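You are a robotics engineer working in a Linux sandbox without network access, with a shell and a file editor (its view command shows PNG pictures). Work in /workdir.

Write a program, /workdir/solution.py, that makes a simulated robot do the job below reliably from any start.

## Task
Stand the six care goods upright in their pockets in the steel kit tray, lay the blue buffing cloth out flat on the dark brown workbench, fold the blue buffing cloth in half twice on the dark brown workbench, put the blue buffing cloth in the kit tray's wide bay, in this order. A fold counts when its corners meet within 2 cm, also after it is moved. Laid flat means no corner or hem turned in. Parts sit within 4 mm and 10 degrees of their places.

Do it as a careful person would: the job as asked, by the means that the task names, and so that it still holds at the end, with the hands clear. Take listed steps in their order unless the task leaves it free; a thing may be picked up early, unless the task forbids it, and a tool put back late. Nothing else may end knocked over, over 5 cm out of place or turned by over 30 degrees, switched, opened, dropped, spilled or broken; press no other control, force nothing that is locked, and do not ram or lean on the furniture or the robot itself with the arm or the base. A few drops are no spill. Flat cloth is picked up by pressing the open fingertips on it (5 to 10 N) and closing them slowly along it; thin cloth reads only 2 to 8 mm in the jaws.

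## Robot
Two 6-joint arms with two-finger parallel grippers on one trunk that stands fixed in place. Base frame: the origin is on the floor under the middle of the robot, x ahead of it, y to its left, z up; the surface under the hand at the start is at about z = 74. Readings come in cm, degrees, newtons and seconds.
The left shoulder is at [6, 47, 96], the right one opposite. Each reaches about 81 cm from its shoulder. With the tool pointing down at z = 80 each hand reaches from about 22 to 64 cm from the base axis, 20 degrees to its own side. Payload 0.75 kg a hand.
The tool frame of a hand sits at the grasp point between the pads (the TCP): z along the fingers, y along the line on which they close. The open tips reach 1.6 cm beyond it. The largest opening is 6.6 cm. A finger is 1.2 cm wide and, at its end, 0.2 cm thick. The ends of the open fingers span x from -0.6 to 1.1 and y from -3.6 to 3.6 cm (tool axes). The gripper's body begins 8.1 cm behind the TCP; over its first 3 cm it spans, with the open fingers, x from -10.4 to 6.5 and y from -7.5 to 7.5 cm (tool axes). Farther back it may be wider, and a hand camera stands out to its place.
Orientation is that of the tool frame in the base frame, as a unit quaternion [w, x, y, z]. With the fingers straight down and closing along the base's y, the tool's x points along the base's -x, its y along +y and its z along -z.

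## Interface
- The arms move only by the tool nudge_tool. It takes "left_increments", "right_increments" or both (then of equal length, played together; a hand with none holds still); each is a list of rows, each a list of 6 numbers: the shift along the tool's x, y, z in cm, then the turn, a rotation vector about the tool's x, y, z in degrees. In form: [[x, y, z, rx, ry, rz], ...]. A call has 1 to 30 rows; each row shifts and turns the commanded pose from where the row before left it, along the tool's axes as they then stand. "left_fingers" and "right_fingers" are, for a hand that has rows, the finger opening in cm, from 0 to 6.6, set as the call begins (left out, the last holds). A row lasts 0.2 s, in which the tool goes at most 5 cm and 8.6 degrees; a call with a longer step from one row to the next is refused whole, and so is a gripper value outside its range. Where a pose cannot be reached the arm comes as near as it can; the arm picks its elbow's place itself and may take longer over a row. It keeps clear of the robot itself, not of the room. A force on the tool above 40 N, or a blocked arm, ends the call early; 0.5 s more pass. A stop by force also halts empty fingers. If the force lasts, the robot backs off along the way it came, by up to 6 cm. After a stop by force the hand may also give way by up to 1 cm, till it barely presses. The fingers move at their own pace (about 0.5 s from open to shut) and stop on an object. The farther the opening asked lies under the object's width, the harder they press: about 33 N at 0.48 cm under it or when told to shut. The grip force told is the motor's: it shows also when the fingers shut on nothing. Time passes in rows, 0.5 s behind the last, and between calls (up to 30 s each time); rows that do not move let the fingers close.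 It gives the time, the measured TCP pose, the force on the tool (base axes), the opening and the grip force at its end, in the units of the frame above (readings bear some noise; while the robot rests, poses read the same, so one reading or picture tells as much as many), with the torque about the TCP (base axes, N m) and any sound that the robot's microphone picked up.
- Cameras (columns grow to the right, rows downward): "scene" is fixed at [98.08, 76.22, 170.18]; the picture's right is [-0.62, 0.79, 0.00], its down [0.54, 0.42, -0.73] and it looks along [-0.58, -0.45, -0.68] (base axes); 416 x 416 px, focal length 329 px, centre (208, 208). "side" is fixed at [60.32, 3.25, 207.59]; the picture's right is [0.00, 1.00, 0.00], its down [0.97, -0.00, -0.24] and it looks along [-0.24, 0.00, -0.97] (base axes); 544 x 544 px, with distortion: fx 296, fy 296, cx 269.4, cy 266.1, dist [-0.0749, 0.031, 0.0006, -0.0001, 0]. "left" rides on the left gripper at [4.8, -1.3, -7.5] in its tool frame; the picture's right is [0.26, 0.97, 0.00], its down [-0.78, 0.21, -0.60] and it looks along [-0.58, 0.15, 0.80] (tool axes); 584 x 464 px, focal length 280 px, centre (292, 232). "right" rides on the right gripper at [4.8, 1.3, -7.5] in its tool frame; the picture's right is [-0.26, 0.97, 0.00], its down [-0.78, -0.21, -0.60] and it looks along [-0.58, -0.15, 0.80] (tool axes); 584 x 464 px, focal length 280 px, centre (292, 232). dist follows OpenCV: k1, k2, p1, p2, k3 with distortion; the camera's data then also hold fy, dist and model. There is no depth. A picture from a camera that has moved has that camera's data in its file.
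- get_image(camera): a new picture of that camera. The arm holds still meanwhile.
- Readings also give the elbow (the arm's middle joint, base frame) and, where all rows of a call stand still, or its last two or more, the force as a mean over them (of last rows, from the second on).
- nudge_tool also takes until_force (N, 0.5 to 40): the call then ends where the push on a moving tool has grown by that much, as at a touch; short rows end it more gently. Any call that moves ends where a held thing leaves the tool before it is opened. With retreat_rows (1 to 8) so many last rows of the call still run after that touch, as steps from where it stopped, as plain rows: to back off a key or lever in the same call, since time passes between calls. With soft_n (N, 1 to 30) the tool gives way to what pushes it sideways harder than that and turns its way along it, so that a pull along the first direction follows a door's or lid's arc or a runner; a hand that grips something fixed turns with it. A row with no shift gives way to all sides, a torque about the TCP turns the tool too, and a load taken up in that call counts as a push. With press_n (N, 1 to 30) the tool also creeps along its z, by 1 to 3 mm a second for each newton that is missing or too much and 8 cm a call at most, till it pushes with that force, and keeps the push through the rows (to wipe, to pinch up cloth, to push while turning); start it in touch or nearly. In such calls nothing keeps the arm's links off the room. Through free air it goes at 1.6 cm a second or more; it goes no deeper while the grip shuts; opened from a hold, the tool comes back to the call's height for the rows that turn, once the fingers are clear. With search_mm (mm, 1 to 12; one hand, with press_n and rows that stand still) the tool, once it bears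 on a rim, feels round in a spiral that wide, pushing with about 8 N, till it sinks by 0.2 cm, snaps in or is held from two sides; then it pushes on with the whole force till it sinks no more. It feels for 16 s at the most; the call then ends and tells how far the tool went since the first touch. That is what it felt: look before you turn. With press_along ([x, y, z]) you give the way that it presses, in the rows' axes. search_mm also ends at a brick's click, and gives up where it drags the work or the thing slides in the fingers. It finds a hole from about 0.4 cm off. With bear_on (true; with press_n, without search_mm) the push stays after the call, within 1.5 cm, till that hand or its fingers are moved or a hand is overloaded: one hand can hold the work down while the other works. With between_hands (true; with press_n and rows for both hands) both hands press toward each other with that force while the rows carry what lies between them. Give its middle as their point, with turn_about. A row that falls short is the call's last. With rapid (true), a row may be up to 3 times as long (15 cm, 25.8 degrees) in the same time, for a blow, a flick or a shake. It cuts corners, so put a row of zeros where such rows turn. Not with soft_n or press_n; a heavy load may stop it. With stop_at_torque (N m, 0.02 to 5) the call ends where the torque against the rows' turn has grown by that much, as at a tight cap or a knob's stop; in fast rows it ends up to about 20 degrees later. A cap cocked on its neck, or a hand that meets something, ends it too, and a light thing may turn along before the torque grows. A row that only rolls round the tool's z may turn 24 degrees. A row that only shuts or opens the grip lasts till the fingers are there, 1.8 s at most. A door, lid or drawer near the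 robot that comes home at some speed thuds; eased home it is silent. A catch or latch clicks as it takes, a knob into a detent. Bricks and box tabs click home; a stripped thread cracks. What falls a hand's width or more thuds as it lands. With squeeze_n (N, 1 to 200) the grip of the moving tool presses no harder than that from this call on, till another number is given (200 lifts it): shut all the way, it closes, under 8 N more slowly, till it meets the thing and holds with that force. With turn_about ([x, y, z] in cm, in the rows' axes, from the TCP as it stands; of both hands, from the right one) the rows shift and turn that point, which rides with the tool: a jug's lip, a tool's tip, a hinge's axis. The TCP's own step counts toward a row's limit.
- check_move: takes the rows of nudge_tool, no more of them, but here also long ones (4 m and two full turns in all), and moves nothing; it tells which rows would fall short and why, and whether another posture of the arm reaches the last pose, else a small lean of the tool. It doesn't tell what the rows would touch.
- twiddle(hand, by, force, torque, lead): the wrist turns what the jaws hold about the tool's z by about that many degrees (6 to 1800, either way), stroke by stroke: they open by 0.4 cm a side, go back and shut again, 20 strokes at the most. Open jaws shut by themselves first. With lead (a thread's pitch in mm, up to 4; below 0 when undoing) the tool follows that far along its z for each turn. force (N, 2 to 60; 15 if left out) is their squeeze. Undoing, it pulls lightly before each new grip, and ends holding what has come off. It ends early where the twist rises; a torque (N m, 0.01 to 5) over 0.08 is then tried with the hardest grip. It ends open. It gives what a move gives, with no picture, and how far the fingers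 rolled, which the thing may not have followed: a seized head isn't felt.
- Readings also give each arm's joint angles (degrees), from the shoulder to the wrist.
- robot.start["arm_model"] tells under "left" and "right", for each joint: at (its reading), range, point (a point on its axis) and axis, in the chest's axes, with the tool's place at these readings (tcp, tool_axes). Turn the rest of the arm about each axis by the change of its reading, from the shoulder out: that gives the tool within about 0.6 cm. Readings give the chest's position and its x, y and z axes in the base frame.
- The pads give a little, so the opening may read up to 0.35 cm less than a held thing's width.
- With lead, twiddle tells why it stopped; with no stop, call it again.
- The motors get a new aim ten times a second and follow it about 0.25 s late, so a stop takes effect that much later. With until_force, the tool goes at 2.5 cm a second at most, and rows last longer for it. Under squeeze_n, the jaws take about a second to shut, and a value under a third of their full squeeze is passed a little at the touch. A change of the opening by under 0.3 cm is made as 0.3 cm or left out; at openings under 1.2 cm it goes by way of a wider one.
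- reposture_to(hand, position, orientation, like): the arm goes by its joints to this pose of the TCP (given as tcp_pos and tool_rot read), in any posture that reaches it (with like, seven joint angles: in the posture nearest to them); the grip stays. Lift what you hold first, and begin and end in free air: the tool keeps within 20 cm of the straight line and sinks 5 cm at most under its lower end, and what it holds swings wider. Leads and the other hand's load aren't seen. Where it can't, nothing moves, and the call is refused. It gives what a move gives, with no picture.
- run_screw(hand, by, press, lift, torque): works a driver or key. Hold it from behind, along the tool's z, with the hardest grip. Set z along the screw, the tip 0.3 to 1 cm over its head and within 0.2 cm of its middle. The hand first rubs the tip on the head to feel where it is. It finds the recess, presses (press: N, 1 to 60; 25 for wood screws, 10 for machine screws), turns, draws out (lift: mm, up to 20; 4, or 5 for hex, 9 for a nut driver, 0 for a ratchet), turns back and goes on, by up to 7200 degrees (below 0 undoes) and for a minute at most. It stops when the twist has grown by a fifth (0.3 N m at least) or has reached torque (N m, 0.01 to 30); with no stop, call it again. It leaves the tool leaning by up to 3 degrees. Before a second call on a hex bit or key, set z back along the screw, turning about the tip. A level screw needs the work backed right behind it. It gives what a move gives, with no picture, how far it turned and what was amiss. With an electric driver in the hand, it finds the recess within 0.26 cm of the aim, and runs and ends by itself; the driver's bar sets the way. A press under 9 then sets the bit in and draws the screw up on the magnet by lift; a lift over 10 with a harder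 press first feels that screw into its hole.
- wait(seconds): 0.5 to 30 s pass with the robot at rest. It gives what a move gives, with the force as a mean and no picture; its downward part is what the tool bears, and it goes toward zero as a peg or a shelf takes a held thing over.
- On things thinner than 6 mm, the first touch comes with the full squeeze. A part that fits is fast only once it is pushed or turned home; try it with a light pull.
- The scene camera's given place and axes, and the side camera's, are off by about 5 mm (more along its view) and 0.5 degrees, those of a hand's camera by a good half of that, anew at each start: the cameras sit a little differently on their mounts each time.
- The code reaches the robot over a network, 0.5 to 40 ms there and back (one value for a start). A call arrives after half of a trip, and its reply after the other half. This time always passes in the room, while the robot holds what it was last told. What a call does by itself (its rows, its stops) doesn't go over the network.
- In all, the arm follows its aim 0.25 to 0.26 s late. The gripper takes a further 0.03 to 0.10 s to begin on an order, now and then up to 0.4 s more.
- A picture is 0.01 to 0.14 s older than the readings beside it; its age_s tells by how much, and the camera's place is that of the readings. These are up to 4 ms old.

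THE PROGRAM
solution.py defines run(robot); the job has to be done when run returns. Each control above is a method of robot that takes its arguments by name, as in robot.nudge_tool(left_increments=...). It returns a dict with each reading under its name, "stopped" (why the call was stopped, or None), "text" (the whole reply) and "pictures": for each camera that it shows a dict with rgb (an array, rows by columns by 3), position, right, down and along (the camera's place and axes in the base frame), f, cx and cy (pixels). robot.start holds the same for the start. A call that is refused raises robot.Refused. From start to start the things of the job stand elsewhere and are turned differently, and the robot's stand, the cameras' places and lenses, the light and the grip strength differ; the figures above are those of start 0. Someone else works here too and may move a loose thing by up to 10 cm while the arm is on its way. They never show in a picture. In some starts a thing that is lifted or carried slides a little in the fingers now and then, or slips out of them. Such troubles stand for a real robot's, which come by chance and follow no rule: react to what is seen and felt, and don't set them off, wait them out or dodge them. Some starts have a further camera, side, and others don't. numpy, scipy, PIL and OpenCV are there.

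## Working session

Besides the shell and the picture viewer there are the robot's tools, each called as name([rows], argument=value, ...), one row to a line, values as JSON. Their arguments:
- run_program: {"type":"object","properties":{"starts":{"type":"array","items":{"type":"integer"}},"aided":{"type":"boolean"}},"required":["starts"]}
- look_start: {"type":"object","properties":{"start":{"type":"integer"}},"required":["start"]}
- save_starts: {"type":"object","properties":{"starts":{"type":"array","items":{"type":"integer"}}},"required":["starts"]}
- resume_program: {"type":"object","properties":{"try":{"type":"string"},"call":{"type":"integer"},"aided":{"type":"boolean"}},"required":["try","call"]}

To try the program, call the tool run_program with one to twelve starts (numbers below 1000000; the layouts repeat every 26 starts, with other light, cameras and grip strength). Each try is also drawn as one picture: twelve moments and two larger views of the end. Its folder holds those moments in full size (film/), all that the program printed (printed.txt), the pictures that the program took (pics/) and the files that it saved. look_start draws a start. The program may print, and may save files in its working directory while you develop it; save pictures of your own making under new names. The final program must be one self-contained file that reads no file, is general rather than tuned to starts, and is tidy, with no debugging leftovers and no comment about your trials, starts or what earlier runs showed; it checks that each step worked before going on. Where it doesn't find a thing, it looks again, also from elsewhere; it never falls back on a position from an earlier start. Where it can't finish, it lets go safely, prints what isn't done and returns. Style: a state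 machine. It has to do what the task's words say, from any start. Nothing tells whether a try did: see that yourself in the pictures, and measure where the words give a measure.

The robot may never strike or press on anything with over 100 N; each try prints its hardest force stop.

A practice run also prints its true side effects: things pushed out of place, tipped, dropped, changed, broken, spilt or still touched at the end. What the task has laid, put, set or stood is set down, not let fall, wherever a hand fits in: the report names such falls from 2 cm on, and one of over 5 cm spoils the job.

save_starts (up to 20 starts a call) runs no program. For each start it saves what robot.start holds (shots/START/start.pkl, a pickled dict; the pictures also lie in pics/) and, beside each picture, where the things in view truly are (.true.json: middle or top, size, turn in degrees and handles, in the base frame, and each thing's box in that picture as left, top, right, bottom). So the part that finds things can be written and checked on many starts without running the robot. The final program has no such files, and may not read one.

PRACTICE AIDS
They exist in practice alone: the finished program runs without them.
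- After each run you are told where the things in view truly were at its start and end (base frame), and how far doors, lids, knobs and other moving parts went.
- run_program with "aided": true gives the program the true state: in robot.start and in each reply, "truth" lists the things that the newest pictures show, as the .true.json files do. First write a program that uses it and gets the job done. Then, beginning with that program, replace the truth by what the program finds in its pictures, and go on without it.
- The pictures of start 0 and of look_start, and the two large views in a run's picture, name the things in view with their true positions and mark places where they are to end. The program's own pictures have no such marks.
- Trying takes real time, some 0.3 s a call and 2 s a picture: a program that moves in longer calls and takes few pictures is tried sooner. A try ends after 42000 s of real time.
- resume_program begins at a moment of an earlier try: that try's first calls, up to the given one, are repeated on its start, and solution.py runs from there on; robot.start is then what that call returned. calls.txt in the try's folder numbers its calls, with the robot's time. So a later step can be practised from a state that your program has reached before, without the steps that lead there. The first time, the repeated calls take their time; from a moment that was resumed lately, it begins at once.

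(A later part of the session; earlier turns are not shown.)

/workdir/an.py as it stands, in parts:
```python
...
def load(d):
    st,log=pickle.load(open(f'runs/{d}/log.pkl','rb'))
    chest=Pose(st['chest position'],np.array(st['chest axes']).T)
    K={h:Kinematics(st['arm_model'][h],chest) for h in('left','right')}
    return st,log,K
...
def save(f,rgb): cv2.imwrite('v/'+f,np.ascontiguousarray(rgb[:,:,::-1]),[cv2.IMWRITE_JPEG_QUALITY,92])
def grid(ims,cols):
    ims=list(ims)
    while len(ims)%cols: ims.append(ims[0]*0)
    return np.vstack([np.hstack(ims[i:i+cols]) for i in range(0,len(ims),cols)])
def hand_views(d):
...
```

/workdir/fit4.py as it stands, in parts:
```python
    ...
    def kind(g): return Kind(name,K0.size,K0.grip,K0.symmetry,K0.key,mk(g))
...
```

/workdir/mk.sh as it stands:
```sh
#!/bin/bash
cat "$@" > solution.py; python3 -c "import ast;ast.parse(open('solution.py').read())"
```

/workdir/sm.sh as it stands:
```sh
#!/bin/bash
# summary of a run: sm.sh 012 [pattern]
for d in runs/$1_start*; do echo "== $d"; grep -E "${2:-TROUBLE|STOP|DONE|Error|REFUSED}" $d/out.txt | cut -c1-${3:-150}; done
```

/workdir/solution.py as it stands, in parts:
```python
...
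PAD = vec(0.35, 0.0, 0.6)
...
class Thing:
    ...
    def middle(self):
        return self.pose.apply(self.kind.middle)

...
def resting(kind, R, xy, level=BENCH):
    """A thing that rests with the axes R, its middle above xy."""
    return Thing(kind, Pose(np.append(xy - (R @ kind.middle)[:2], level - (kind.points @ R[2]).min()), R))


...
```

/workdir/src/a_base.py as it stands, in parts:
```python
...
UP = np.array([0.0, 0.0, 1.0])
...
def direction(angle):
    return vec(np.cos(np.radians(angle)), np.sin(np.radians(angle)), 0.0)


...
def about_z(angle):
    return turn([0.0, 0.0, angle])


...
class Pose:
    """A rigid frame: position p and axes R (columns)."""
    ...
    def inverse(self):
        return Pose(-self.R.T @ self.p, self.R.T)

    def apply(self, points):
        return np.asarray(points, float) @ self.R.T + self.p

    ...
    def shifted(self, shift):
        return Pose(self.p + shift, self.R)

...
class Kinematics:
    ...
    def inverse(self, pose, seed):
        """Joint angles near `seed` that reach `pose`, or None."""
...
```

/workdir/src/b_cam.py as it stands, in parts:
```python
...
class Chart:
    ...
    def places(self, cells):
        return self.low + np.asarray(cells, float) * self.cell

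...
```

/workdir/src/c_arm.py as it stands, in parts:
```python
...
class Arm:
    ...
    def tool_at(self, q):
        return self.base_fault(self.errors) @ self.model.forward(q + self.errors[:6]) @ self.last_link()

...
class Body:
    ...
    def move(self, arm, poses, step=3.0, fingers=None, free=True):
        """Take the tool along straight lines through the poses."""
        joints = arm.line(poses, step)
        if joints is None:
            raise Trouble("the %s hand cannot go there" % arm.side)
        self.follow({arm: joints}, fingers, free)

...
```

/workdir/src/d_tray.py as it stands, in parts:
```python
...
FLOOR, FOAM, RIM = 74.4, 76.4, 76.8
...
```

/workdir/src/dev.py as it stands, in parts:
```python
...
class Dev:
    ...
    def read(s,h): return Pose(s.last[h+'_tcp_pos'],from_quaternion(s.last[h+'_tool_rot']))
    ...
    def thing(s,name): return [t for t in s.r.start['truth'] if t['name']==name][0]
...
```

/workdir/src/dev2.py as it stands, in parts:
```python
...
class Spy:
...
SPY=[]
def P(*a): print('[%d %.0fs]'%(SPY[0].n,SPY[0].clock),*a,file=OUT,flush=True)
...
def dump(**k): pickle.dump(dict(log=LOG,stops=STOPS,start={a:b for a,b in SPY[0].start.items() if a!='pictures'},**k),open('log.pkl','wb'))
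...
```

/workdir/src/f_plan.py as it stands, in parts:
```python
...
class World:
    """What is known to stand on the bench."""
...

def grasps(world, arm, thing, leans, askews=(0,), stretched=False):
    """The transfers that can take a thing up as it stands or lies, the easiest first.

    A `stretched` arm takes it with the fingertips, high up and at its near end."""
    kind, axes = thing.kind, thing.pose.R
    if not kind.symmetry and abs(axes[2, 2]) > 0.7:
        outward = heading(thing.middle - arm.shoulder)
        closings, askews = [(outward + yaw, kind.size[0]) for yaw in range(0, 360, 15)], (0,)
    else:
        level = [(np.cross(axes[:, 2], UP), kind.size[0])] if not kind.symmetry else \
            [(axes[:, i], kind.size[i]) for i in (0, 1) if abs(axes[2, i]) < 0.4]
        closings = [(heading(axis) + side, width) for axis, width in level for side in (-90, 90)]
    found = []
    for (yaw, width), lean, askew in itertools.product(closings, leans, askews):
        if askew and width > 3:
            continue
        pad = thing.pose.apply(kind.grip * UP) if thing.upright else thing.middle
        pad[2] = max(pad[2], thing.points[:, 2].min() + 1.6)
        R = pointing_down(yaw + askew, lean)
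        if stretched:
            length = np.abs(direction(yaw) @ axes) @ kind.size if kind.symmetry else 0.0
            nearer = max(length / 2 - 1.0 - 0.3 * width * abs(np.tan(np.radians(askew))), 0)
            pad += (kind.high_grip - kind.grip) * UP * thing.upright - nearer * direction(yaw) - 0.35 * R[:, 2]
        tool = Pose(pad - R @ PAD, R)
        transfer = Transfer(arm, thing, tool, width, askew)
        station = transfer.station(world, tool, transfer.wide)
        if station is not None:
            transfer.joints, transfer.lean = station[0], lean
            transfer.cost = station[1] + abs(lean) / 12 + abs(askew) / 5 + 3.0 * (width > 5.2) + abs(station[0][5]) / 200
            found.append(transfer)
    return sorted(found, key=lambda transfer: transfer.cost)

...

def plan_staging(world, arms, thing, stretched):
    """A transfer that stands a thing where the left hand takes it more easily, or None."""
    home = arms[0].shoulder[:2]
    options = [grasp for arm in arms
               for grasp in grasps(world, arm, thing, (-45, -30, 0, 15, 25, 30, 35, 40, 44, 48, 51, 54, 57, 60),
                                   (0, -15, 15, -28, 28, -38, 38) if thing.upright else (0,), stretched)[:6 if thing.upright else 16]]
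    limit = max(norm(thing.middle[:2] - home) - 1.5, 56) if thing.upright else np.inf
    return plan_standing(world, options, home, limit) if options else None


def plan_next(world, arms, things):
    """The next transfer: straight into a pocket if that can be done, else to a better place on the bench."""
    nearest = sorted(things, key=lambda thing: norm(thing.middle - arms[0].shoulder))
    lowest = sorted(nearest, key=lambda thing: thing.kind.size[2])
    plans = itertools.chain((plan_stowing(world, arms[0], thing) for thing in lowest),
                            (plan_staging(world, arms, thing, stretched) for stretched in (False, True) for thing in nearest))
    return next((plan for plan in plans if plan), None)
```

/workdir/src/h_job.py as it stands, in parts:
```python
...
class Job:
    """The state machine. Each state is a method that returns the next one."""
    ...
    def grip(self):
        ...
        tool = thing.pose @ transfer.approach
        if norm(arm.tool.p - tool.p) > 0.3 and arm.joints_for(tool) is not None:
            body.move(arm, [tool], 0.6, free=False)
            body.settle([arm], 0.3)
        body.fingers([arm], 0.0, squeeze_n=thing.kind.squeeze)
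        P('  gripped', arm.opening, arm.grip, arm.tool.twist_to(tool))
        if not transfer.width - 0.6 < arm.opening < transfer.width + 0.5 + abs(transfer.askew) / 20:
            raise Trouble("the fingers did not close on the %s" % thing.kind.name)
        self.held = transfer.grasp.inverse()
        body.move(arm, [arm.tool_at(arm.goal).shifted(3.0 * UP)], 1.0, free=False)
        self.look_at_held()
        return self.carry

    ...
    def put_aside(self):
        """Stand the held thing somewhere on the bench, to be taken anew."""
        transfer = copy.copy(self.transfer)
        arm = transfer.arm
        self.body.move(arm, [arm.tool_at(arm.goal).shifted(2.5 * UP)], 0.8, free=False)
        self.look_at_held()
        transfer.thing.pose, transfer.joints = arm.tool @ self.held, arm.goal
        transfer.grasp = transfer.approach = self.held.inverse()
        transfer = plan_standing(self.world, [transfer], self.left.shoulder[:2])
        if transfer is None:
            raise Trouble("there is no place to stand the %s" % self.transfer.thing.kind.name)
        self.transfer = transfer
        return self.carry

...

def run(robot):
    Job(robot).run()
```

```bash
cd /workdir && ./sm.sh 012 "TROUBLE|STOP|DONE|Error|REFUSED|PLAN|UPRIGHT|share 0.[0-6]|real" 125
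```

```text
== runs/012_start0
[40 91s] PLAN block left lean 0 askew 0 width 2.8 pocket 1 [57.01 37.51 76.31] -> [44.31 38.27 74.4 ] cost 2.9
[59 112s]   UPRIGHT [ 0.16  0.08  0.03 -0.15 -4.14 -1.02] [-2.4  0.8  0.3]
[69 122s] PLAN bar left lean 0 askew 0 width 2.2 pocket 4 [56.33 23.69 77.1 ] -> [40.18 36.2  74.4 ] cost 0.2
[88 144s]   UPRIGHT [-0.07  0.17  0.16  1.46  0.34 -0.15] [-3.5  0.2 -0.3]
[98 152s] PLAN bar left lean 10 askew 0 width 2.2 pocket 3 [56.68 13.46 77.1 ] -> [40.11 40.1  74.4 ] cost 2.0
[117 176s]   UPRIGHT [-0.06 -0.11 -0.06  0.29 -0.   -0.29] [-2.3  1.8 -0.9]
[127 186s] PLAN brush left lean 40 askew 0 width 5.6 pocket None [72.23 31.32 76.5 ] -> [34.  5. 74.] cost 7.4
[149 213s] PLAN brush left lean 0 askew 0 width 1.6 pocket 0 [34.3  4.9 76.5] -> [48.81 38.38 74.4 ] cost 6.9
[168 238s]   UPRIGHT [ 0.12  0.1   0.17  1.21 -1.67  0.02] [ 2.3 -1.  -1. ]
[178 248s] PLAN bottle left lean 35 askew 0 width 3.2 pocket None [72.44 24.64 78.4 ] -> [34.  5. 74.] cost 2.9
[203 278s] PLAN bottle left lean 0 askew 0 width 3.2 pocket 5 [34.07  5.08 78.4 ] -> [29.6  37.97 74.4 ] cost 0.3
[222 303s]   UPRIGHT [-0.03 -0.02 -0.13  0.36  0.65 -0.57] [ 0.8 -0.4 -1.4]
[231 310s] PLAN jar left lean 40 askew 0 width 4.9 pocket None [65.34  8.6  76.  ] -> [34.  5. 74.] cost 3.3
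[254 336s] PLAN jar left lean 0 askew 0 width 4.9 pocket 2 [34.09  4.65 76.  ] -> [35.09 38.07 74.4 ] cost 6.0
[259 341s] TROUBLE grip the jar is not under the hand
[272 356s] PLAN jar left lean 0 askew 0 width 4.9 pocket 2 [33.51 10.07 76.  ] -> [35.12 38.07 74.4 ] cost 6.0
[291 381s]   UPRIGHT [-0.16  0.16  0.01  1.46  0.42 -0.15] [-2.3  0.3  0.2]
[301 389s] DONE [0, 1, 3, 4, 5, 2]
[302 392s] real 447.3548901081085
== runs/012_start20
[41 97s] PLAN brush left lean 0 askew 0 width 1.6 pocket 0 [59.15 36.58 76.5 ] -> [48.64 42.39 74.4 ] cost 5.1
[61 120s]   UPRIGHT [-0.23 -0.1   0.04 -1.24  1.29 -0.18] [-1.7  0.1 -0.4]
[71 130s] PLAN bottle left lean 0 askew 0 width 3.2 pocket 5 [56.07 27.87 78.4 ] -> [29.3 42.7 74.4] cost 0.3
[90 153s]   UPRIGHT [ 0.04 -0.07 -0.01  0.11  0.09 -0.14] [ 2.2 -0.1 -1.6]
[99 161s] PLAN bar left lean 44 askew 0 width 2.2 pocket None [74.66 41.56 77.1 ] -> [42.  9. 74.] cost 6.0
[124 191s] PLAN bar left lean 0 askew 0 width 2.2 pocket 3 [42.23  8.64 77.1 ] -> [40.14 44.5  74.4 ] cost 0.3
[143 215s]   UPRIGHT [ 0.07 -0.2  -0.12 -1.38 -0.86  0.09] [ 2.3 -0.5 -2. ]
[153 224s] PLAN jar left lean 35 askew 0 width 4.9 pocket None [65.21 11.43 76.  ] -> [42.  9. 74.] cost 3.0
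[172 246s] PLAN jar left lean 0 askew 0 width 4.9 pocket 2 [42.17  8.92 76.  ] -> [34.84 42.78 74.4 ] cost 5.7
[191 267s]   UPRIGHT [-0.27 -0.05  0.29  0.07  2.46 -0.05] [ 0.3  0.1 -0.4]
[201 276s] PLAN bar left lean 40 askew 0 width 2.2 pocket None [74.7  31.31 77.1 ] -> [42.  9. 74.] cost 3.4
[220 298s] PLAN bar left lean 0 askew 0 width 2.2 pocket 4 [42.37  8.79 77.1 ] -> [40.16 40.77 74.4 ] cost 0.3
[239 323s]   UPRIGHT [-0.05 -0.01  0.02  1.09 -0.15  0.16] [-1.8 -0.9 -0.5]
[249 333s] PLAN block left lean 54 askew -38 width 2.8 pocket None [75.31 18.52 76.3 ] -> [42.  9. 74.] cost 14.4
[273 359s] PLAN block left lean 0 askew 0 width 5.0 pocket 1 [42.24  8.81 76.3 ] -> [44.49 42.55 74.4 ] cost 6.2
[292 383s]   UPRIGHT [ 0.    0.01  0.06 -0.68  0.13  0.23] [ 1.3  1.4 -0.7]
[302 391s] DONE [0, 1, 2, 3, 4, 5]
[303 394s] real 445.27867889404297
== runs/012_start22
[40 95s] PLAN jar left lean 0 askew 0 width 4.9 pocket 2 [48.63  6.95 76.  ] -> [28.92 37.86 74.4 ] cost 2.9
[62 123s]   UPRIGHT [-0.12 -0.01 -0.14  0.63  1.02 -0.02] [ 2.2 -0.8 -1. ]
[72 132s] PLAN brush left lean 20 askew 0 width 1.6 pocket 0 [48.01 -1.97 76.5 ] -> [42.77 37.08 74.4 ] cost 8.4
[95 161s]   UPRIGHT [ 0.43  0.1   0.05  0.71 -3.15  0.53] [-2.3 -0.2  0.4]
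[105 172s] PLAN bar left lean 0 askew 0 width 2.2 pocket 3 [53.97 34.28 77.1 ] -> [34.21 39.62 74.4 ] cost 0.4
[126 195s]   UPRIGHT [-0.06  0.02 -0.19  1.81  0.46 -0.28] [-1.6 -0.1 -0.3]
[136 204s] PLAN bar left lean 10 askew 0 width 2.2 pocket 4 [65.94 28.92 77.1 ] -> [33.78 35.72 74.4 ] cost 1.9
[138 207s] PLAN bar left lean 20 askew 0 width 2.2 pocket 4 [66.56 28.77 77.13] -> [33.78 35.72 74.4 ] cost 2.4
[159 232s]   UPRIGHT [ 0.01 -0.2  -1.26 -6.39 -0.77 -0.54] [ 1.5 -1.8 -1.3]
[167 243s]   UPRIGHT [-0.06  0.46 -0.09  4.06  0.67  0.2 ] [ 2.5 -0.4 -2.1]
[177 254s] PLAN bottle left lean 48 askew 0 width 3.2 pocket None [68.7  9.  78.4] -> [34.  3. 74.] cost 5.4
[200 282s] PLAN bottle left lean 0 askew 0 width 3.2 pocket 5 [34.29  2.89 78.4 ] -> [23.18 38.16 74.4 ] cost 0.4
[219 307s]   UPRIGHT [ 0.31 -0.11 -0.06 -0.33 -0.89  0.03] [ 0.4 -0.5 -0.6]
[228 315s] PLAN block right lean 54 askew 38 width 2.8 pocket None [66.18 -3.51 76.3 ] -> [34.  3. 74.] cost 15.2
[243 335s] TROUBLE carry the right hand cannot go there
[244 336s] STOPPED nudge_tool stopped in row 1 (right hand): the held thing left the tool; the commanded pose is now the meas
[245 337s] TROUBLE put_aside stopped in row 1 (right hand): the held thing left the tool; the commanded pose is now the measu
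[268 384s] PLAN block right lean 51 askew 0 width 2.8 pocket None [66.83 -3.38 76.3 ] -> [34.  3. 74.] cost 6.8
[290 421s] PLAN block left lean 0 askew 0 width 5.0 pocket 1 [34.27  3.22 76.3 ] -> [38.81 37.52 74.4 ] cost 6.0
[296 435s] TROUBLE grip the block is not under the hand
[309 451s] PLAN block left lean 0 askew 0 width 5.0 pocket 1 [26.78 -1.04 76.31] -> [38.68 37.49 74.4 ] cost 6.1
[328 479s]   UPRIGHT [ 0.04  0.14  0.07  2.46 -0.3   0.19] [-1.2  1.5  0.6]
[338 488s] DONE [0, 2, 3, 4, 5, 1]
[339 491s] real 521.4418892860413
== runs/012_start7
[41 94s] PLAN jar left lean 20 askew 0 width 4.9 pocket 2 [66.06 22.95 76.  ] -> [31.41 37.75 74.4 ] cost 7.1
[62 121s]   UPRIGHT [-0.43  0.13  0.19 -0.05  1.59  0.  ] [ 2.1 -0.4 -2.3]
[72 131s] PLAN block left lean 10 askew 0 width 2.8 pocket 1 [53.58 10.5  76.3 ] -> [41.16 37.49 74.4 ] cost 4.4
[91 153s]   UPRIGHT [ 0.43  0.03  0.34 -1.28 -4.06  0.91] [-2.5  1.1  0.4]
[101 163s] PLAN brush left lean 0 askew 0 width 1.6 pocket 0 [45.46  5.29 76.5 ] -> [45.34 37.41 74.4 ] cost 6.9
[120 186s]   UPRIGHT [ 0.21  0.23  0.31  1.8  -2.54  0.16] [ 2.6 -0.2 -1.6]
[130 197s] PLAN bar left lean 0 askew 0 width 2.2 pocket 3 [58.7  36.63 77.1 ] -> [36.85 39.5  74.4 ] cost 0.6
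[149 219s]   UPRIGHT [ 0.08  0.22 -0.07  2.92 -0.11  0.45] [-1.5  0.3  0.1]
[159 228s] PLAN bar left lean 0 askew 0 width 2.2 pocket 4 [59.22 31.1  77.1 ] -> [36.86 35.7  74.4 ] cost 1.3
[178 250s]   UPRIGHT [-0.03  0.2   0.13  1.47  0.1  -0.02] [-2.8  0.5 -0.1]
[188 261s] PLAN bottle left lean 0 askew 0 width 3.2 pocket 5 [58.02 21.58 78.4 ] -> [26.01 37.67 74.4 ] cost 0.3
[207 285s]   UPRIGHT [ 0.01 -0.04  0.38 -0.6  -0.25 -0.13] [-3.4  1.6  0.7]
[216 294s] DONE [0, 1, 2, 3, 4, 5]
[217 297s] real 347.73968744277954
```

```bash
cd /workdir
mkdir -p bak && cp -r src bak/src_012; awk -F'[][ ]' '$2>=228 && $2<=292' runs/012_start22/out.txt | grep -v "seated\|tray share" | cut -c1-200; grep -h "seated" runs/012_start*/out.txt | awk '$5>0.4' | cut -d' ' -f3- | sort -k2,2 | awk 'NR%4==0' | head -24
cat > t.py <<'E'
from an import *
L,V=hand_views('012_start22'); print([(v.n,v.side) for v in V if 228<v.n<250])
save('a.jpg',cv2.resize(grid([v.rgb for v in V if 228<v.n<244],4),None,fx=.7,fy=.7,interpolation=cv2.INTER_AREA))
E
python3 t.py
```

```text
[228 315s]   TRUE [([24.2, 38.4, 78.8], -76.0, 0)] [33.05 28.04  0.  ]
[228 315s] PLAN block right lean 54 askew 38 width 2.8 pocket None [66.18 -3.51 76.3 ] -> [34.  3. 74.] cost 15.2
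[231 325s]   close look 0.87 [ 0.03 -0.31  0.04 -0.04 -0.   -0.9 ] [0.87]
[234 328s]   standoff 0.75 0.80
[236 329s]   at grasp 0.73 0.99 [-0.08 -0.23  0.01 -0.11  0.    1.26] tool miss [-0.02 -0.41 -0.18 -0.23  0.22  1.11]
[241 334s]   gripped 2.75 28.0 [-0.03  0.03  0.01  0.08  0.4  -0.01]
[243 335s]   held 0.78 0.95 [-0.48  0.4   0.71 -0.64  6.01 -0.95] 2.85
[243 335s] TROUBLE carry the right hand cannot go there
[244 336s] STOPPED nudge_tool stopped in row 1 (right hand): the held thing left the tool; the commanded pose is now the measured one
[245 337s] TROUBLE put_aside stopped in row 1 (right hand): the held thing left the tool; the commanded pose is now the measured one
[268 384s] brush 0 0.0 [43.02 37.24 76.9 ] -94 True
[268 384s] jar 2 0.0 [29.18 38.17 76.4 ] -94 True
[268 384s] bar 3 0.0 [34.62 39.72 77.5 ] -94 True
[268 384s] bar 4 0.0 [34.37 35.91 77.5 ] -94 True
[268 384s] bottle 5 0.0 [23.77 38.54 78.8 ] -94 True
[268 384s] block None 0.95 [66.83 -3.38 76.3 ] 36 True
[268 384s] PLAN block right lean 51 askew 0 width 2.8 pocket None [66.83 -3.38 76.3 ] -> [34.  3. 74.] cost 6.8
[272 401s]   close look 0.90 [-0.72  0.26  0.02  0.03  0.02  2.49] [0.9]
[275 404s]   standoff 0.75 0.91
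[277 405s]   at grasp 0.92 0.94 [-0.06 -0.17  0.04 -0.14 -0.01 -0.84] tool miss [-0.11 -0.16 -0.01 -0.27 -0.03 -0.82]
[279 407s]   gripped 2.7 27.9 [-0.17 -0.23 -0.12 -0.66  0.16 -0.98]
[281 408s]   held 0.75 0.94 [ 0.14  0.01 -0.27  0.1   2.08  0.69] 2.7
[283 414s]   held 0.51 0.94 [-0.26 -0.    0.97  0.15 -6.12  0.58] 2.7
[286 417s]   set down [34.28  3.25 74.48] [-2.3 -3.5  5.9]
[290 421s] PLAN block left lean 0 askew 0 width 5.0 pocket 1 [34.27  3.22 76.3 ] -> [38.81 37.52 74.4 ] cost 6.0
  seated 0 0.65 0.98 [-0.09 -0.08  0.12 -0.81 -0.28 -0.33]
  seated 0 0.90 1.00 [-0.14  0.07 -0.35 -0.42  0.77  0.29]
  seated 1 0.97 0.99 [-0.07 -0.04  0.09 -0.06  0.73 -0.21]
  seated 2 0.88 1.00 [-0.03 -0.12 -0.3   0.09 -0.08  0.14]
  seated 2 0.91 1.00 [ 0.02  0.16 -0.01  0.17 -1.11  0.07]
  seated 3 0.93 1.00 [-0.21 -0.05  0.2   0.24  2.69  0.28]
  seated 3 0.95 0.98 [-0.22  0.04  0.09  0.4   1.87  0.79]
  seated 4 0.95 0.97 [-0.09  0.2   0.13  0.9   2.17  0.31]
  seated 4 0.95 1.00 [-0.22 -0.06  0.18 -0.06  2.28 -0.08]
  seated 5 0.87 0.98 [ 0.08 -0.36  0.17 -0.7  -0.32  0.1 ]
  seated 5 0.89 0.97 [-0.23  0.06  0.23  0.19 -0.07 -0.66]
[(231, 'right'), (234, 'right'), (236, 'right'), (243, 'right')]
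```

View /workdir/v/a.jpg

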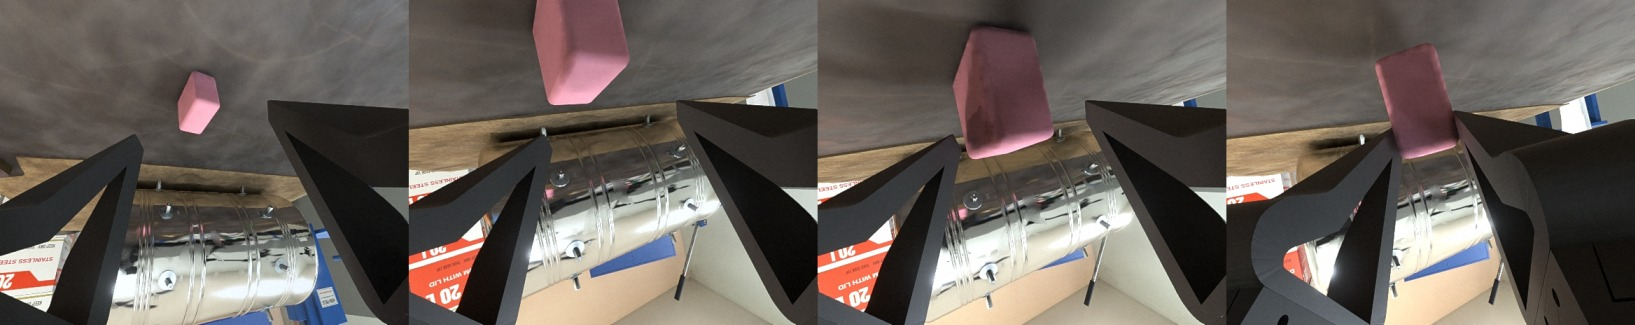

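```bash
cd /workdir && python3 - <<'E'
s=open('src/f_plan.py').read()
s=s.replace("def grasps(world, arm, thing, leans, askews=(0,), stretched=False):","def grasps(world, arm, thing, leans, askews=(0,), stretch=0.0):")
s=s.replace("    A `stretched` arm takes it with the fingertips, high up and at its near end.","    At a `stretch` of 1 the fingertips take it high up and at its near end.")
a=s.index("        if stretched:\n"); b=s.index("        tool = Pose(pad - R @ PAD, R)")
s=s[:a]+"""        length = np.abs(direction(yaw) @ axes) @ kind.size if kind.symmetry else 0.0
        nearer = max(length / 2 - 1.0 - 0.3 * width * abs(np.tan(np.radians(askew))), 0)
        pad += stretch * ((kind.high_grip - kind.grip) * UP * thing.upright - nearer * direction(yaw) - 0.35 * R[:, 2])
"""+s[b:]
s=s.replace("thing, stretched):","thing, stretch):").replace("else (0,), stretched)","else (0,), stretch)").replace("thing, stretched) for stretched in (False, True)","thing, stretch) for stretch in (0, 0.5, 1)")
open('src/f_plan.py','w').write(s)
s=open('src/h_job.py').read()
s=s.replace("""        self.held = transfer.grasp.inverse()
""","""        if transfer.askew:
            thing.pose = resting(thing.kind, about_z(transfer.askew) @ thing.pose.R, thing.middle[:2]).pose
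            return self.release
        self.held = transfer.grasp.inverse()
""")
s=s.replace("""        self.body.move(arm, [arm.tool_at(arm.goal).shifted(2.5 * UP)], 0.8, free=False)
""","""        foot = (arm.tool @ self.held).apply(transfer.thing.kind.points)[:, 2].min()
        self.body.move(arm, [arm.tool_at(arm.goal).shifted(max(RIM + 0.4 - foot, 0) * UP)], 0.8, free=False)
""")
open('src/h_job.py','w').write(s)
s=open('src/dev2.py').read()
a=s.index("def run(robot):")
s=s[:a]+'''def keep(job,name):
    r,b=job.body.robot,job.blank; job.body.robot=None; job.blank=None
    def strip(o): return {k:v for k,v in o.__dict__.items()}
    pickle.dump((SPY[0].n,job),open(name,'wb')); job.body.robot,job.blank=r,b
    P('KEPT',name,'call',SPY[0].n)
class Loader(pickle.Unpickler):
    def find_class(s,m,n):
        return globals()[n] if n in globals() and not m.startswith(('numpy','collections','scipy')) else super().find_class(m,n)
def revive(robot,path):
    n,job=Loader(open(path,'rb')).load(); job.body.robot=robot; robot.n=n
    return job
def run(robot):
    robot=Spy(robot); job=Job(robot)
    try: job.run(); keep(job,'job.pkl')
    except Exception:
        import traceback; P(traceback.format_exc()); print('EXC')
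    P('real',time.time()-T0)
    dump(tray=job.calibration.places[-1] if job.calibration else None)
'''
open('src/dev2.py','w').write(s)
E
./mk.sh src/[a-h]_*.py src/dev2.py
```

```text
(no output)
```

run_program(starts=[3,5,11,17,24,25], aided=true)

```text
start 3: the program ran to its end; ended at 348 s after 257 calls; force stops 0; side effects: none; picture: runs/013_start3/film.png
truly, at the start (base frame, cm): steel kit tray middle [41.6, 50.3, 75.4], turned 177.0 degrees; polish bottle middle [72.2, 30.2, 78.4], turned -132.0 degrees; wax jar middle [66.9, 23.3, 76.0], turned -173.0 degrees; buffing bar middle [62.7, 61.3, 77.1], turned 64.0 degrees; buffing bar middle [54.7, 25.8, 77.1], turned 13.0 degrees; scouring block middle [67.2, 43.8, 76.3], turned -131.0 degrees; hand brush middle [61.5, 32.6, 76.5], turned -6.0 degrees; blue buffing cloth middle [41.3, 8.2, 76.2], its own corners [[43.1, 2.5, 74.2], [51.8, 2.3, 74.1], [44.2, 1.3, 76.5], [34.8, 19.5, 75.3]], 21% lying open; dark brown workbench top [60.0, -10.5, 74.0], turned -90.0 degrees; kit tray's wide bay top [38.1, 50.5, 74.4], turned 177.0 degrees; washer middle [70.8, -14.7, 76.0], turned -90.0 degrees; sleeve nut middle [72.8, -12.5, 76.3], turned 36.0 degrees
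truly, at the end (base frame, cm): steel kit tray middle [41.0, 50.3, 75.4], turned 176.0 degrees; polish bottle middle [51.1, 59.1, 78.8], turned -120.0 degrees; wax jar middle [50.9, 53.7, 76.4], turned -162.0 degrees; buffing bar middle [48.6, 48.5, 77.5], turned 86.0 degrees; buffing bar middle [52.3, 48.5, 77.5], turned -4.0 degrees; scouring block middle [50.4, 44.2, 76.7], turned 176.0 degrees; hand brush middle [49.9, 39.9, 76.9], turned -3.0 degrees; blue buffing cloth middle [41.3, 8.2, 76.2], its own corners [[43.1, 2.5, 74.2], [51.8, 2.3, 74.1], [44.2, 1.3, 76.5], [34.8, 19.5, 75.3]], 21% lying open; dark brown workbench top [60.0, -10.5, 74.0], turned -90.0 degrees; kit tray's wide bay top [37.5, 50.5, 74.4], turned 176.0 degrees
EXC

start 5: the program ran to its end; ended at 549 s after 329 calls; force stops 0; side effects: none; picture: runs/013_start5/film.png
truly, at the start (base frame, cm): steel kit tray middle [43.8, 53.0, 75.4], turned -93.0 degrees; polish bottle middle [76.5, 36.4, 78.4], turned -153.0 degrees; wax jar middle [58.7, 26.1, 76.0], turned -94.0 degrees; buffing bar middle [69.9, 54.2, 77.1], turned -132.0 degrees; buffing bar middle [62.5, 51.3, 77.1], turned -34.0 degrees; scouring block middle [77.9, 61.0, 76.3], turned 30.0 degrees; hand brush middle [67.5, 22.7, 76.5], turned 42.0 degrees; blue buffing cloth middle [46.8, 13.0, 76.6], its own corners [[50.1, 6.7, 74.2], [58.0, 8.9, 74.1], [51.5, 8.3, 76.3], [35.4, 19.1, 74.1]], 19% lying open; dark brown workbench top [65.0, -10.5, 74.0], turned -90.0 degrees; kit tray's wide bay top [43.6, 49.5, 74.4], turned -93.0 degrees
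truly, at the end (base frame, cm): steel kit tray middle [43.8, 53.4, 75.4], turned -94.0 degrees; polish bottle middle [35.0, 63.5, 78.8], turned -103.0 degrees; wax jar middle [40.2, 63.2, 76.4], turned -100.0 degrees; buffing bar middle [45.6, 60.9, 77.5], turned -93.0 degrees; buffing bar middle [45.8, 64.8, 77.5], turned -3.0 degrees; scouring block middle [49.9, 62.7, 76.7], turned 87.0 degrees; hand brush middle [54.2, 62.2, 76.9], turned 86.0 degrees; blue buffing cloth middle [46.8, 13.0, 76.6], its own corners [[50.1, 6.7, 74.2], [58.0, 8.9, 74.1], [51.5, 8.3, 76.3], [35.4, 19.1, 74.1]], 19% lying open; dark brown workbench top [65.0, -10.5, 74.0], turned -90.0 degrees; kit tray's wide bay top [43.6, 49.9, 74.4], turned -94.0 degrees
EXC

start 11: the program ran to its end; ended at 425 s after 310 calls; force stops 0; side effects: none; picture: runs/013_start11/film.png
truly, at the start (base frame, cm): steel kit tray middle [35.2, 26.6, 75.4], turned 89.0 degrees; polish bottle middle [55.7, 31.2, 78.4], turned -7.0 degrees; wax jar middle [73.6, 27.3, 76.0], turned 126.0 degrees; buffing bar middle [56.3, 37.1, 77.1], turned -38.0 degrees; buffing bar middle [56.0, -4.4, 77.1], turned 176.0 degrees; scouring block middle [71.3, 12.1, 76.3], turned -107.0 degrees; hand brush middle [48.9, -3.8, 76.5], turned 165.0 degrees; blue buffing cloth middle [33.3, -7.9, 76.3], its own corners [[33.4, -14.1, 74.1], [41.2, -18.3, 74.3], [36.6, -11.7, 79.5], [24.8, 1.3, 74.1]], 20% lying open; dark brown workbench top [55.0, -35.5, 74.0], turned -90.0 degrees; kit tray's wide bay top [35.3, 30.1, 74.4], turned 89.0 degrees
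truly, at the end (base frame, cm): steel kit tray middle [35.1, 26.7, 75.4], turned 89.0 degrees; polish bottle middle [44.4, 17.0, 78.8], turned -5.0 degrees; wax jar middle [39.1, 16.8, 76.4], turned 79.0 degrees; buffing bar middle [33.8, 18.9, 77.5], turned -1.0 degrees; buffing bar middle [33.7, 15.3, 77.5], turned 178.0 degrees; scouring block middle [29.4, 17.1, 76.7], turned -92.0 degrees; hand brush middle [25.2, 17.3, 76.9], turned -91.0 degrees; blue buffing cloth middle [33.3, -7.9, 76.3], its own corners [[33.4, -14.1, 74.1], [41.2, -18.3, 74.3], [36.6, -11.6, 79.5], [24.8, 1.3, 74.1]], 20% lying open; dark brown workbench top [55.0, -35.5, 74.0], turned -90.0 degrees; kit tray's wide bay top [35.2, 30.2, 74.4], turned 89.0 degrees
EXC

start 17: the program ran to its end; ended at 384 s after 281 calls; force stops 0; side effects: none; picture: runs/013_start17/film.png
truly, at the start (base frame, cm): steel kit tray middle [36.3, 13.6, 75.4], turned 91.0 degrees; polish bottle middle [52.7, 4.3, 78.4], turned -15.0 degrees; wax jar middle [46.5, 38.6, 76.0], turned -60.0 degrees; buffing bar middle [60.6, 36.2, 77.1], turned 92.0 degrees; buffing bar middle [54.4, 20.6, 77.1], turned -13.0 degrees; scouring block middle [60.2, 11.5, 76.3], turned -58.0 degrees; hand brush middle [68.1, 30.4, 76.5], turned -132.0 degrees; blue buffing cloth middle [41.8, -18.1, 76.7], its own corners [[43.8, -23.8, 74.1], [52.7, -23.3, 74.1], [47.0, -22.8, 79.3], [30.6, -11.2, 74.1]], 19% lying open; dark brown workbench top [55.0, -35.5, 74.0], turned -90.0 degrees; kit tray's wide bay top [36.3, 17.1, 74.4], turned 91.0 degrees
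truly, at the end (base frame, cm): steel kit tray middle [36.8, 13.0, 75.4], turned 92.0 degrees; polish bottle middle [46.6, 3.7, 78.8], turned 21.0 degrees; wax jar middle [41.2, 3.6, 76.4], turned -67.0 degrees; buffing bar middle [36.0, 5.2, 77.5], turned 92.0 degrees; buffing bar middle [35.9, 1.4, 77.5], turned 2.0 degrees; scouring block middle [31.5, 3.3, 76.7], turned -88.0 degrees; hand brush middle [27.3, 3.1, 76.9], turned -88.0 degrees; blue buffing cloth middle [41.8, -18.1, 76.7], its own corners [[43.8, -23.8, 74.1], [52.7, -23.3, 74.1], [47.0, -22.8, 79.3], [30.6, -11.2, 74.1]], 19% lying open; dark brown workbench top [55.0, -35.5, 74.0], turned -90.0 degrees; kit tray's wide bay top [36.6, 16.5, 74.4], turned 92.0 degrees
EXC

start 24: the program ran to its end; ended at 256 s after 188 calls; force stops 0; side effects: ck bottle is still touched; picture: runs/013_start24/film.png
truly, at the start (base frame, cm): steel kit tray middle [32.7, 21.2, 75.4], turned 94.0 degrees; polish bottle middle [65.9, 4.4, 78.4], turned 145.0 degrees; wax jar middle [55.1, 22.5, 76.0], turned 0.0 degrees; buffing bar middle [65.5, 19.4, 77.1], turned -86.0 degrees; buffing bar middle [50.4, 12.0, 77.1], turned 24.0 degrees; scouring block middle [61.9, -16.1, 76.3], turned 90.0 degrees; hand brush middle [52.9, -13.1, 76.5], turned -100.0 degrees; blue buffing cloth middle [40.1, -21.0, 76.4], its own corners [[41.5, -27.6, 74.2], [52.3, -26.6, 74.1], [43.6, -25.3, 79.9], [31.8, -11.6, 74.1]], 20% lying open; dark brown workbench top [50.0, -40.5, 74.0], turned -90.0 degrees; kit tray's wide bay top [32.4, 24.6, 74.4], turned 94.0 degrees; washer middle [60.8, -44.7, 76.0], turned -90.0 degrees; washer middle [63.0, -46.3, 76.8], turned -90.0 degrees; wide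 washer middle [65.7, -43.0, 76.0], turned 131.0 degrees; wide washer middle [62.2, -49.5, 76.6], turned -88.0 degrees
truly, at the end (base frame, cm): steel kit tray middle [32.5, 21.4, 75.4], turned 94.0 degrees; polish bottle middle [65.6, 4.6, 81.6], turned 145.0 degrees; wax jar middle [37.2, 12.1, 76.4], turned -1.0 degrees; buffing bar middle [31.9, 13.7, 77.5], turned -86.0 degrees; buffing bar middle [32.3, 9.9, 77.5], turned 4.0 degrees; scouring block middle [61.9, -16.1, 76.3], turned 90.0 degrees; hand brush middle [52.9, -13.1, 76.5], turned -100.0 degrees; blue buffing cloth middle [40.1, -21.0, 76.4], its own corners [[41.5, -27.6, 74.2], [52.3, -26.6, 74.1], [43.6, -25.3, 79.9], [31.8, -11.6, 74.1]], 20% lying open; dark brown workbench top [50.0, -40.5, 74.0], turned -90.0 degrees; kit tray's wide bay top [32.3, 24.9, 74.4], turned 94.0 degrees; sleeve nut middle [78.9, 14.0, 82.7], turned -90.0 degrees; washer middle [79.9, 14.0, 83.0], turned -90.0 degrees; sleeve nut middle [78.9, -7.4, 82.7], turned -90.0 degrees; sleeve nut middle [78.9, 14.0, 93.5], turned -90.0 degrees; washer middle [79.9, 14.0, 93.0], turned -90.0 degrees; sleeve nut middle [78.9, -7.4, 93.5], turned -90.0 degrees
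EXC

start 25: the program ran to its end; ended at 360 s after 281 calls; force stops 0; side effects: none; picture: runs/013_start25/film.png
truly, at the start (base frame, cm): steel kit tray middle [34.7, 22.7, 75.4], turned 7.0 degrees; polish bottle middle [60.3, 30.9, 78.4], turned -120.0 degrees; wax jar middle [68.3, 18.9, 76.0], turned -131.0 degrees; buffing bar middle [53.6, 11.7, 77.1], turned -33.0 degrees; buffing bar middle [72.9, 32.5, 77.1], turned -168.0 degrees; scouring block middle [59.7, 18.5, 76.3], turned -37.0 degrees; hand brush middle [56.9, -1.3, 76.5], turned 159.0 degrees; blue buffing cloth middle [38.0, -12.9, 76.8], its own corners [[37.6, -19.4, 74.2], [47.9, -19.6, 74.1], [40.3, -19.6, 77.0], [30.5, -5.4, 74.1]], 17% lying open; dark brown workbench top [55.0, -35.5, 74.0], turned -90.0 degrees; kit tray's wide bay top [38.2, 23.1, 74.4], turned 7.0 degrees
truly, at the end (base frame, cm): steel kit tray middle [34.8, 22.8, 75.4], turned 7.0 degrees; polish bottle middle [26.5, 12.2, 78.8], turned -120.0 degrees; wax jar middle [25.8, 17.6, 76.4], turned -132.0 degrees; buffing bar middle [27.0, 23.0, 77.5], turned 7.0 degrees; buffing bar middle [23.1, 22.5, 77.5], turned -173.0 degrees; scouring block middle [24.4, 27.1, 76.7], turned 7.0 degrees; hand brush middle [24.0, 31.1, 76.9], turned -173.0 degrees; blue buffing cloth middle [38.0, -12.9, 76.8], its own corners [[37.6, -19.4, 74.2], [47.9, -19.6, 74.1], [40.3, -19.6, 77.0], [30.5, -5.4, 74.1]], 17% lying open; dark brown workbench top [55.0, -35.5, 74.0], turned -90.0 degrees; kit tray's wide bay top [38.2, 23.2, 74.4], turned 7.0 degrees
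EXC
```

```bash
cd /workdir && ./sm.sh 013 "TROUBLE|STOP|DONE|Error|REFUSED|KEPT|real" 165; grep -h UPRIGHT runs/013*/out.txt | wc -l
```

```text
== runs/013_start11
[309 422s] DONE [0, 1, 2, 4, 3, 5]
_pickle.PicklingError: Can't pickle <class '<run_path>.Job'>: import of module '<run_path>' failed
[310 425s] real 443.7570412158966
== runs/013_start17
[280 380s] DONE [0, 1, 2, 3, 4, 5]
_pickle.PicklingError: Can't pickle <class '<run_path>.Job'>: import of module '<run_path>' failed
[281 384s] real 408.5626413822174
== runs/013_start24
[176 248s] TROUBLE carry the left hand cannot go there
[178 249s] TROUBLE carry the left hand cannot go there
[180 251s] TROUBLE carry the left hand cannot go there
[182 252s] TROUBLE carry the left hand cannot go there
[184 254s] TROUBLE carry the left hand cannot go there
[186 255s] TROUBLE carry the left hand cannot go there
[188 256s] TROUBLE carry the left hand cannot go there
_pickle.PicklingError: Can't pickle <class '<run_path>.Job'>: import of module '<run_path>' failed
[188 256s] real 267.88181471824646
== runs/013_start25
[280 356s] DONE [0, 1, 2, 4, 3, 5]
_pickle.PicklingError: Can't pickle <class '<run_path>.Job'>: import of module '<run_path>' failed
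[281 360s] real 374.91251707077026
== runs/013_start3
[48 115s] TROUBLE grip the jar is not between the fingers
[256 346s] DONE [0, 1, 2, 3, 4, 5]
_pickle.PicklingError: Can't pickle <class '<run_path>.Job'>: import of module '<run_path>' failed
[257 348s] real 359.6441514492035
== runs/013_start5
[327 539s] DONE [0, 1, 3, 4, 5]
_pickle.PicklingError: Can't pickle <class '<run_path>.Job'>: import of module '<run_path>' failed
[329 549s] real 595.8241844177246
39
```

```bash
cd /workdir && ls && wc -l src/* && cat mk.sh
```

```text
an.py
bak
exp
fit1.pkl
fit1.py
fit2.pkl
fit2.py
fit3.py
fit4.py
lay.py
mk.sh
mont.py
pdiag.py
pics
plan_test.py
runs
shots
sm.sh
solution.py
src
start0
t.py
v
   175 src/a_base.py
   192 src/b_cam.py
   367 src/c_arm.py
   289 src/d_tray.py
    36 src/dev.py
    50 src/dev2.py
   219 src/e_goods.py
   314 src/f_plan.py
   371 src/h_job.py
  2013 total
#!/bin/bash
cat "$@" > solution.py; python3 -c "import ast;ast.parse(open('solution.py').read())"
```

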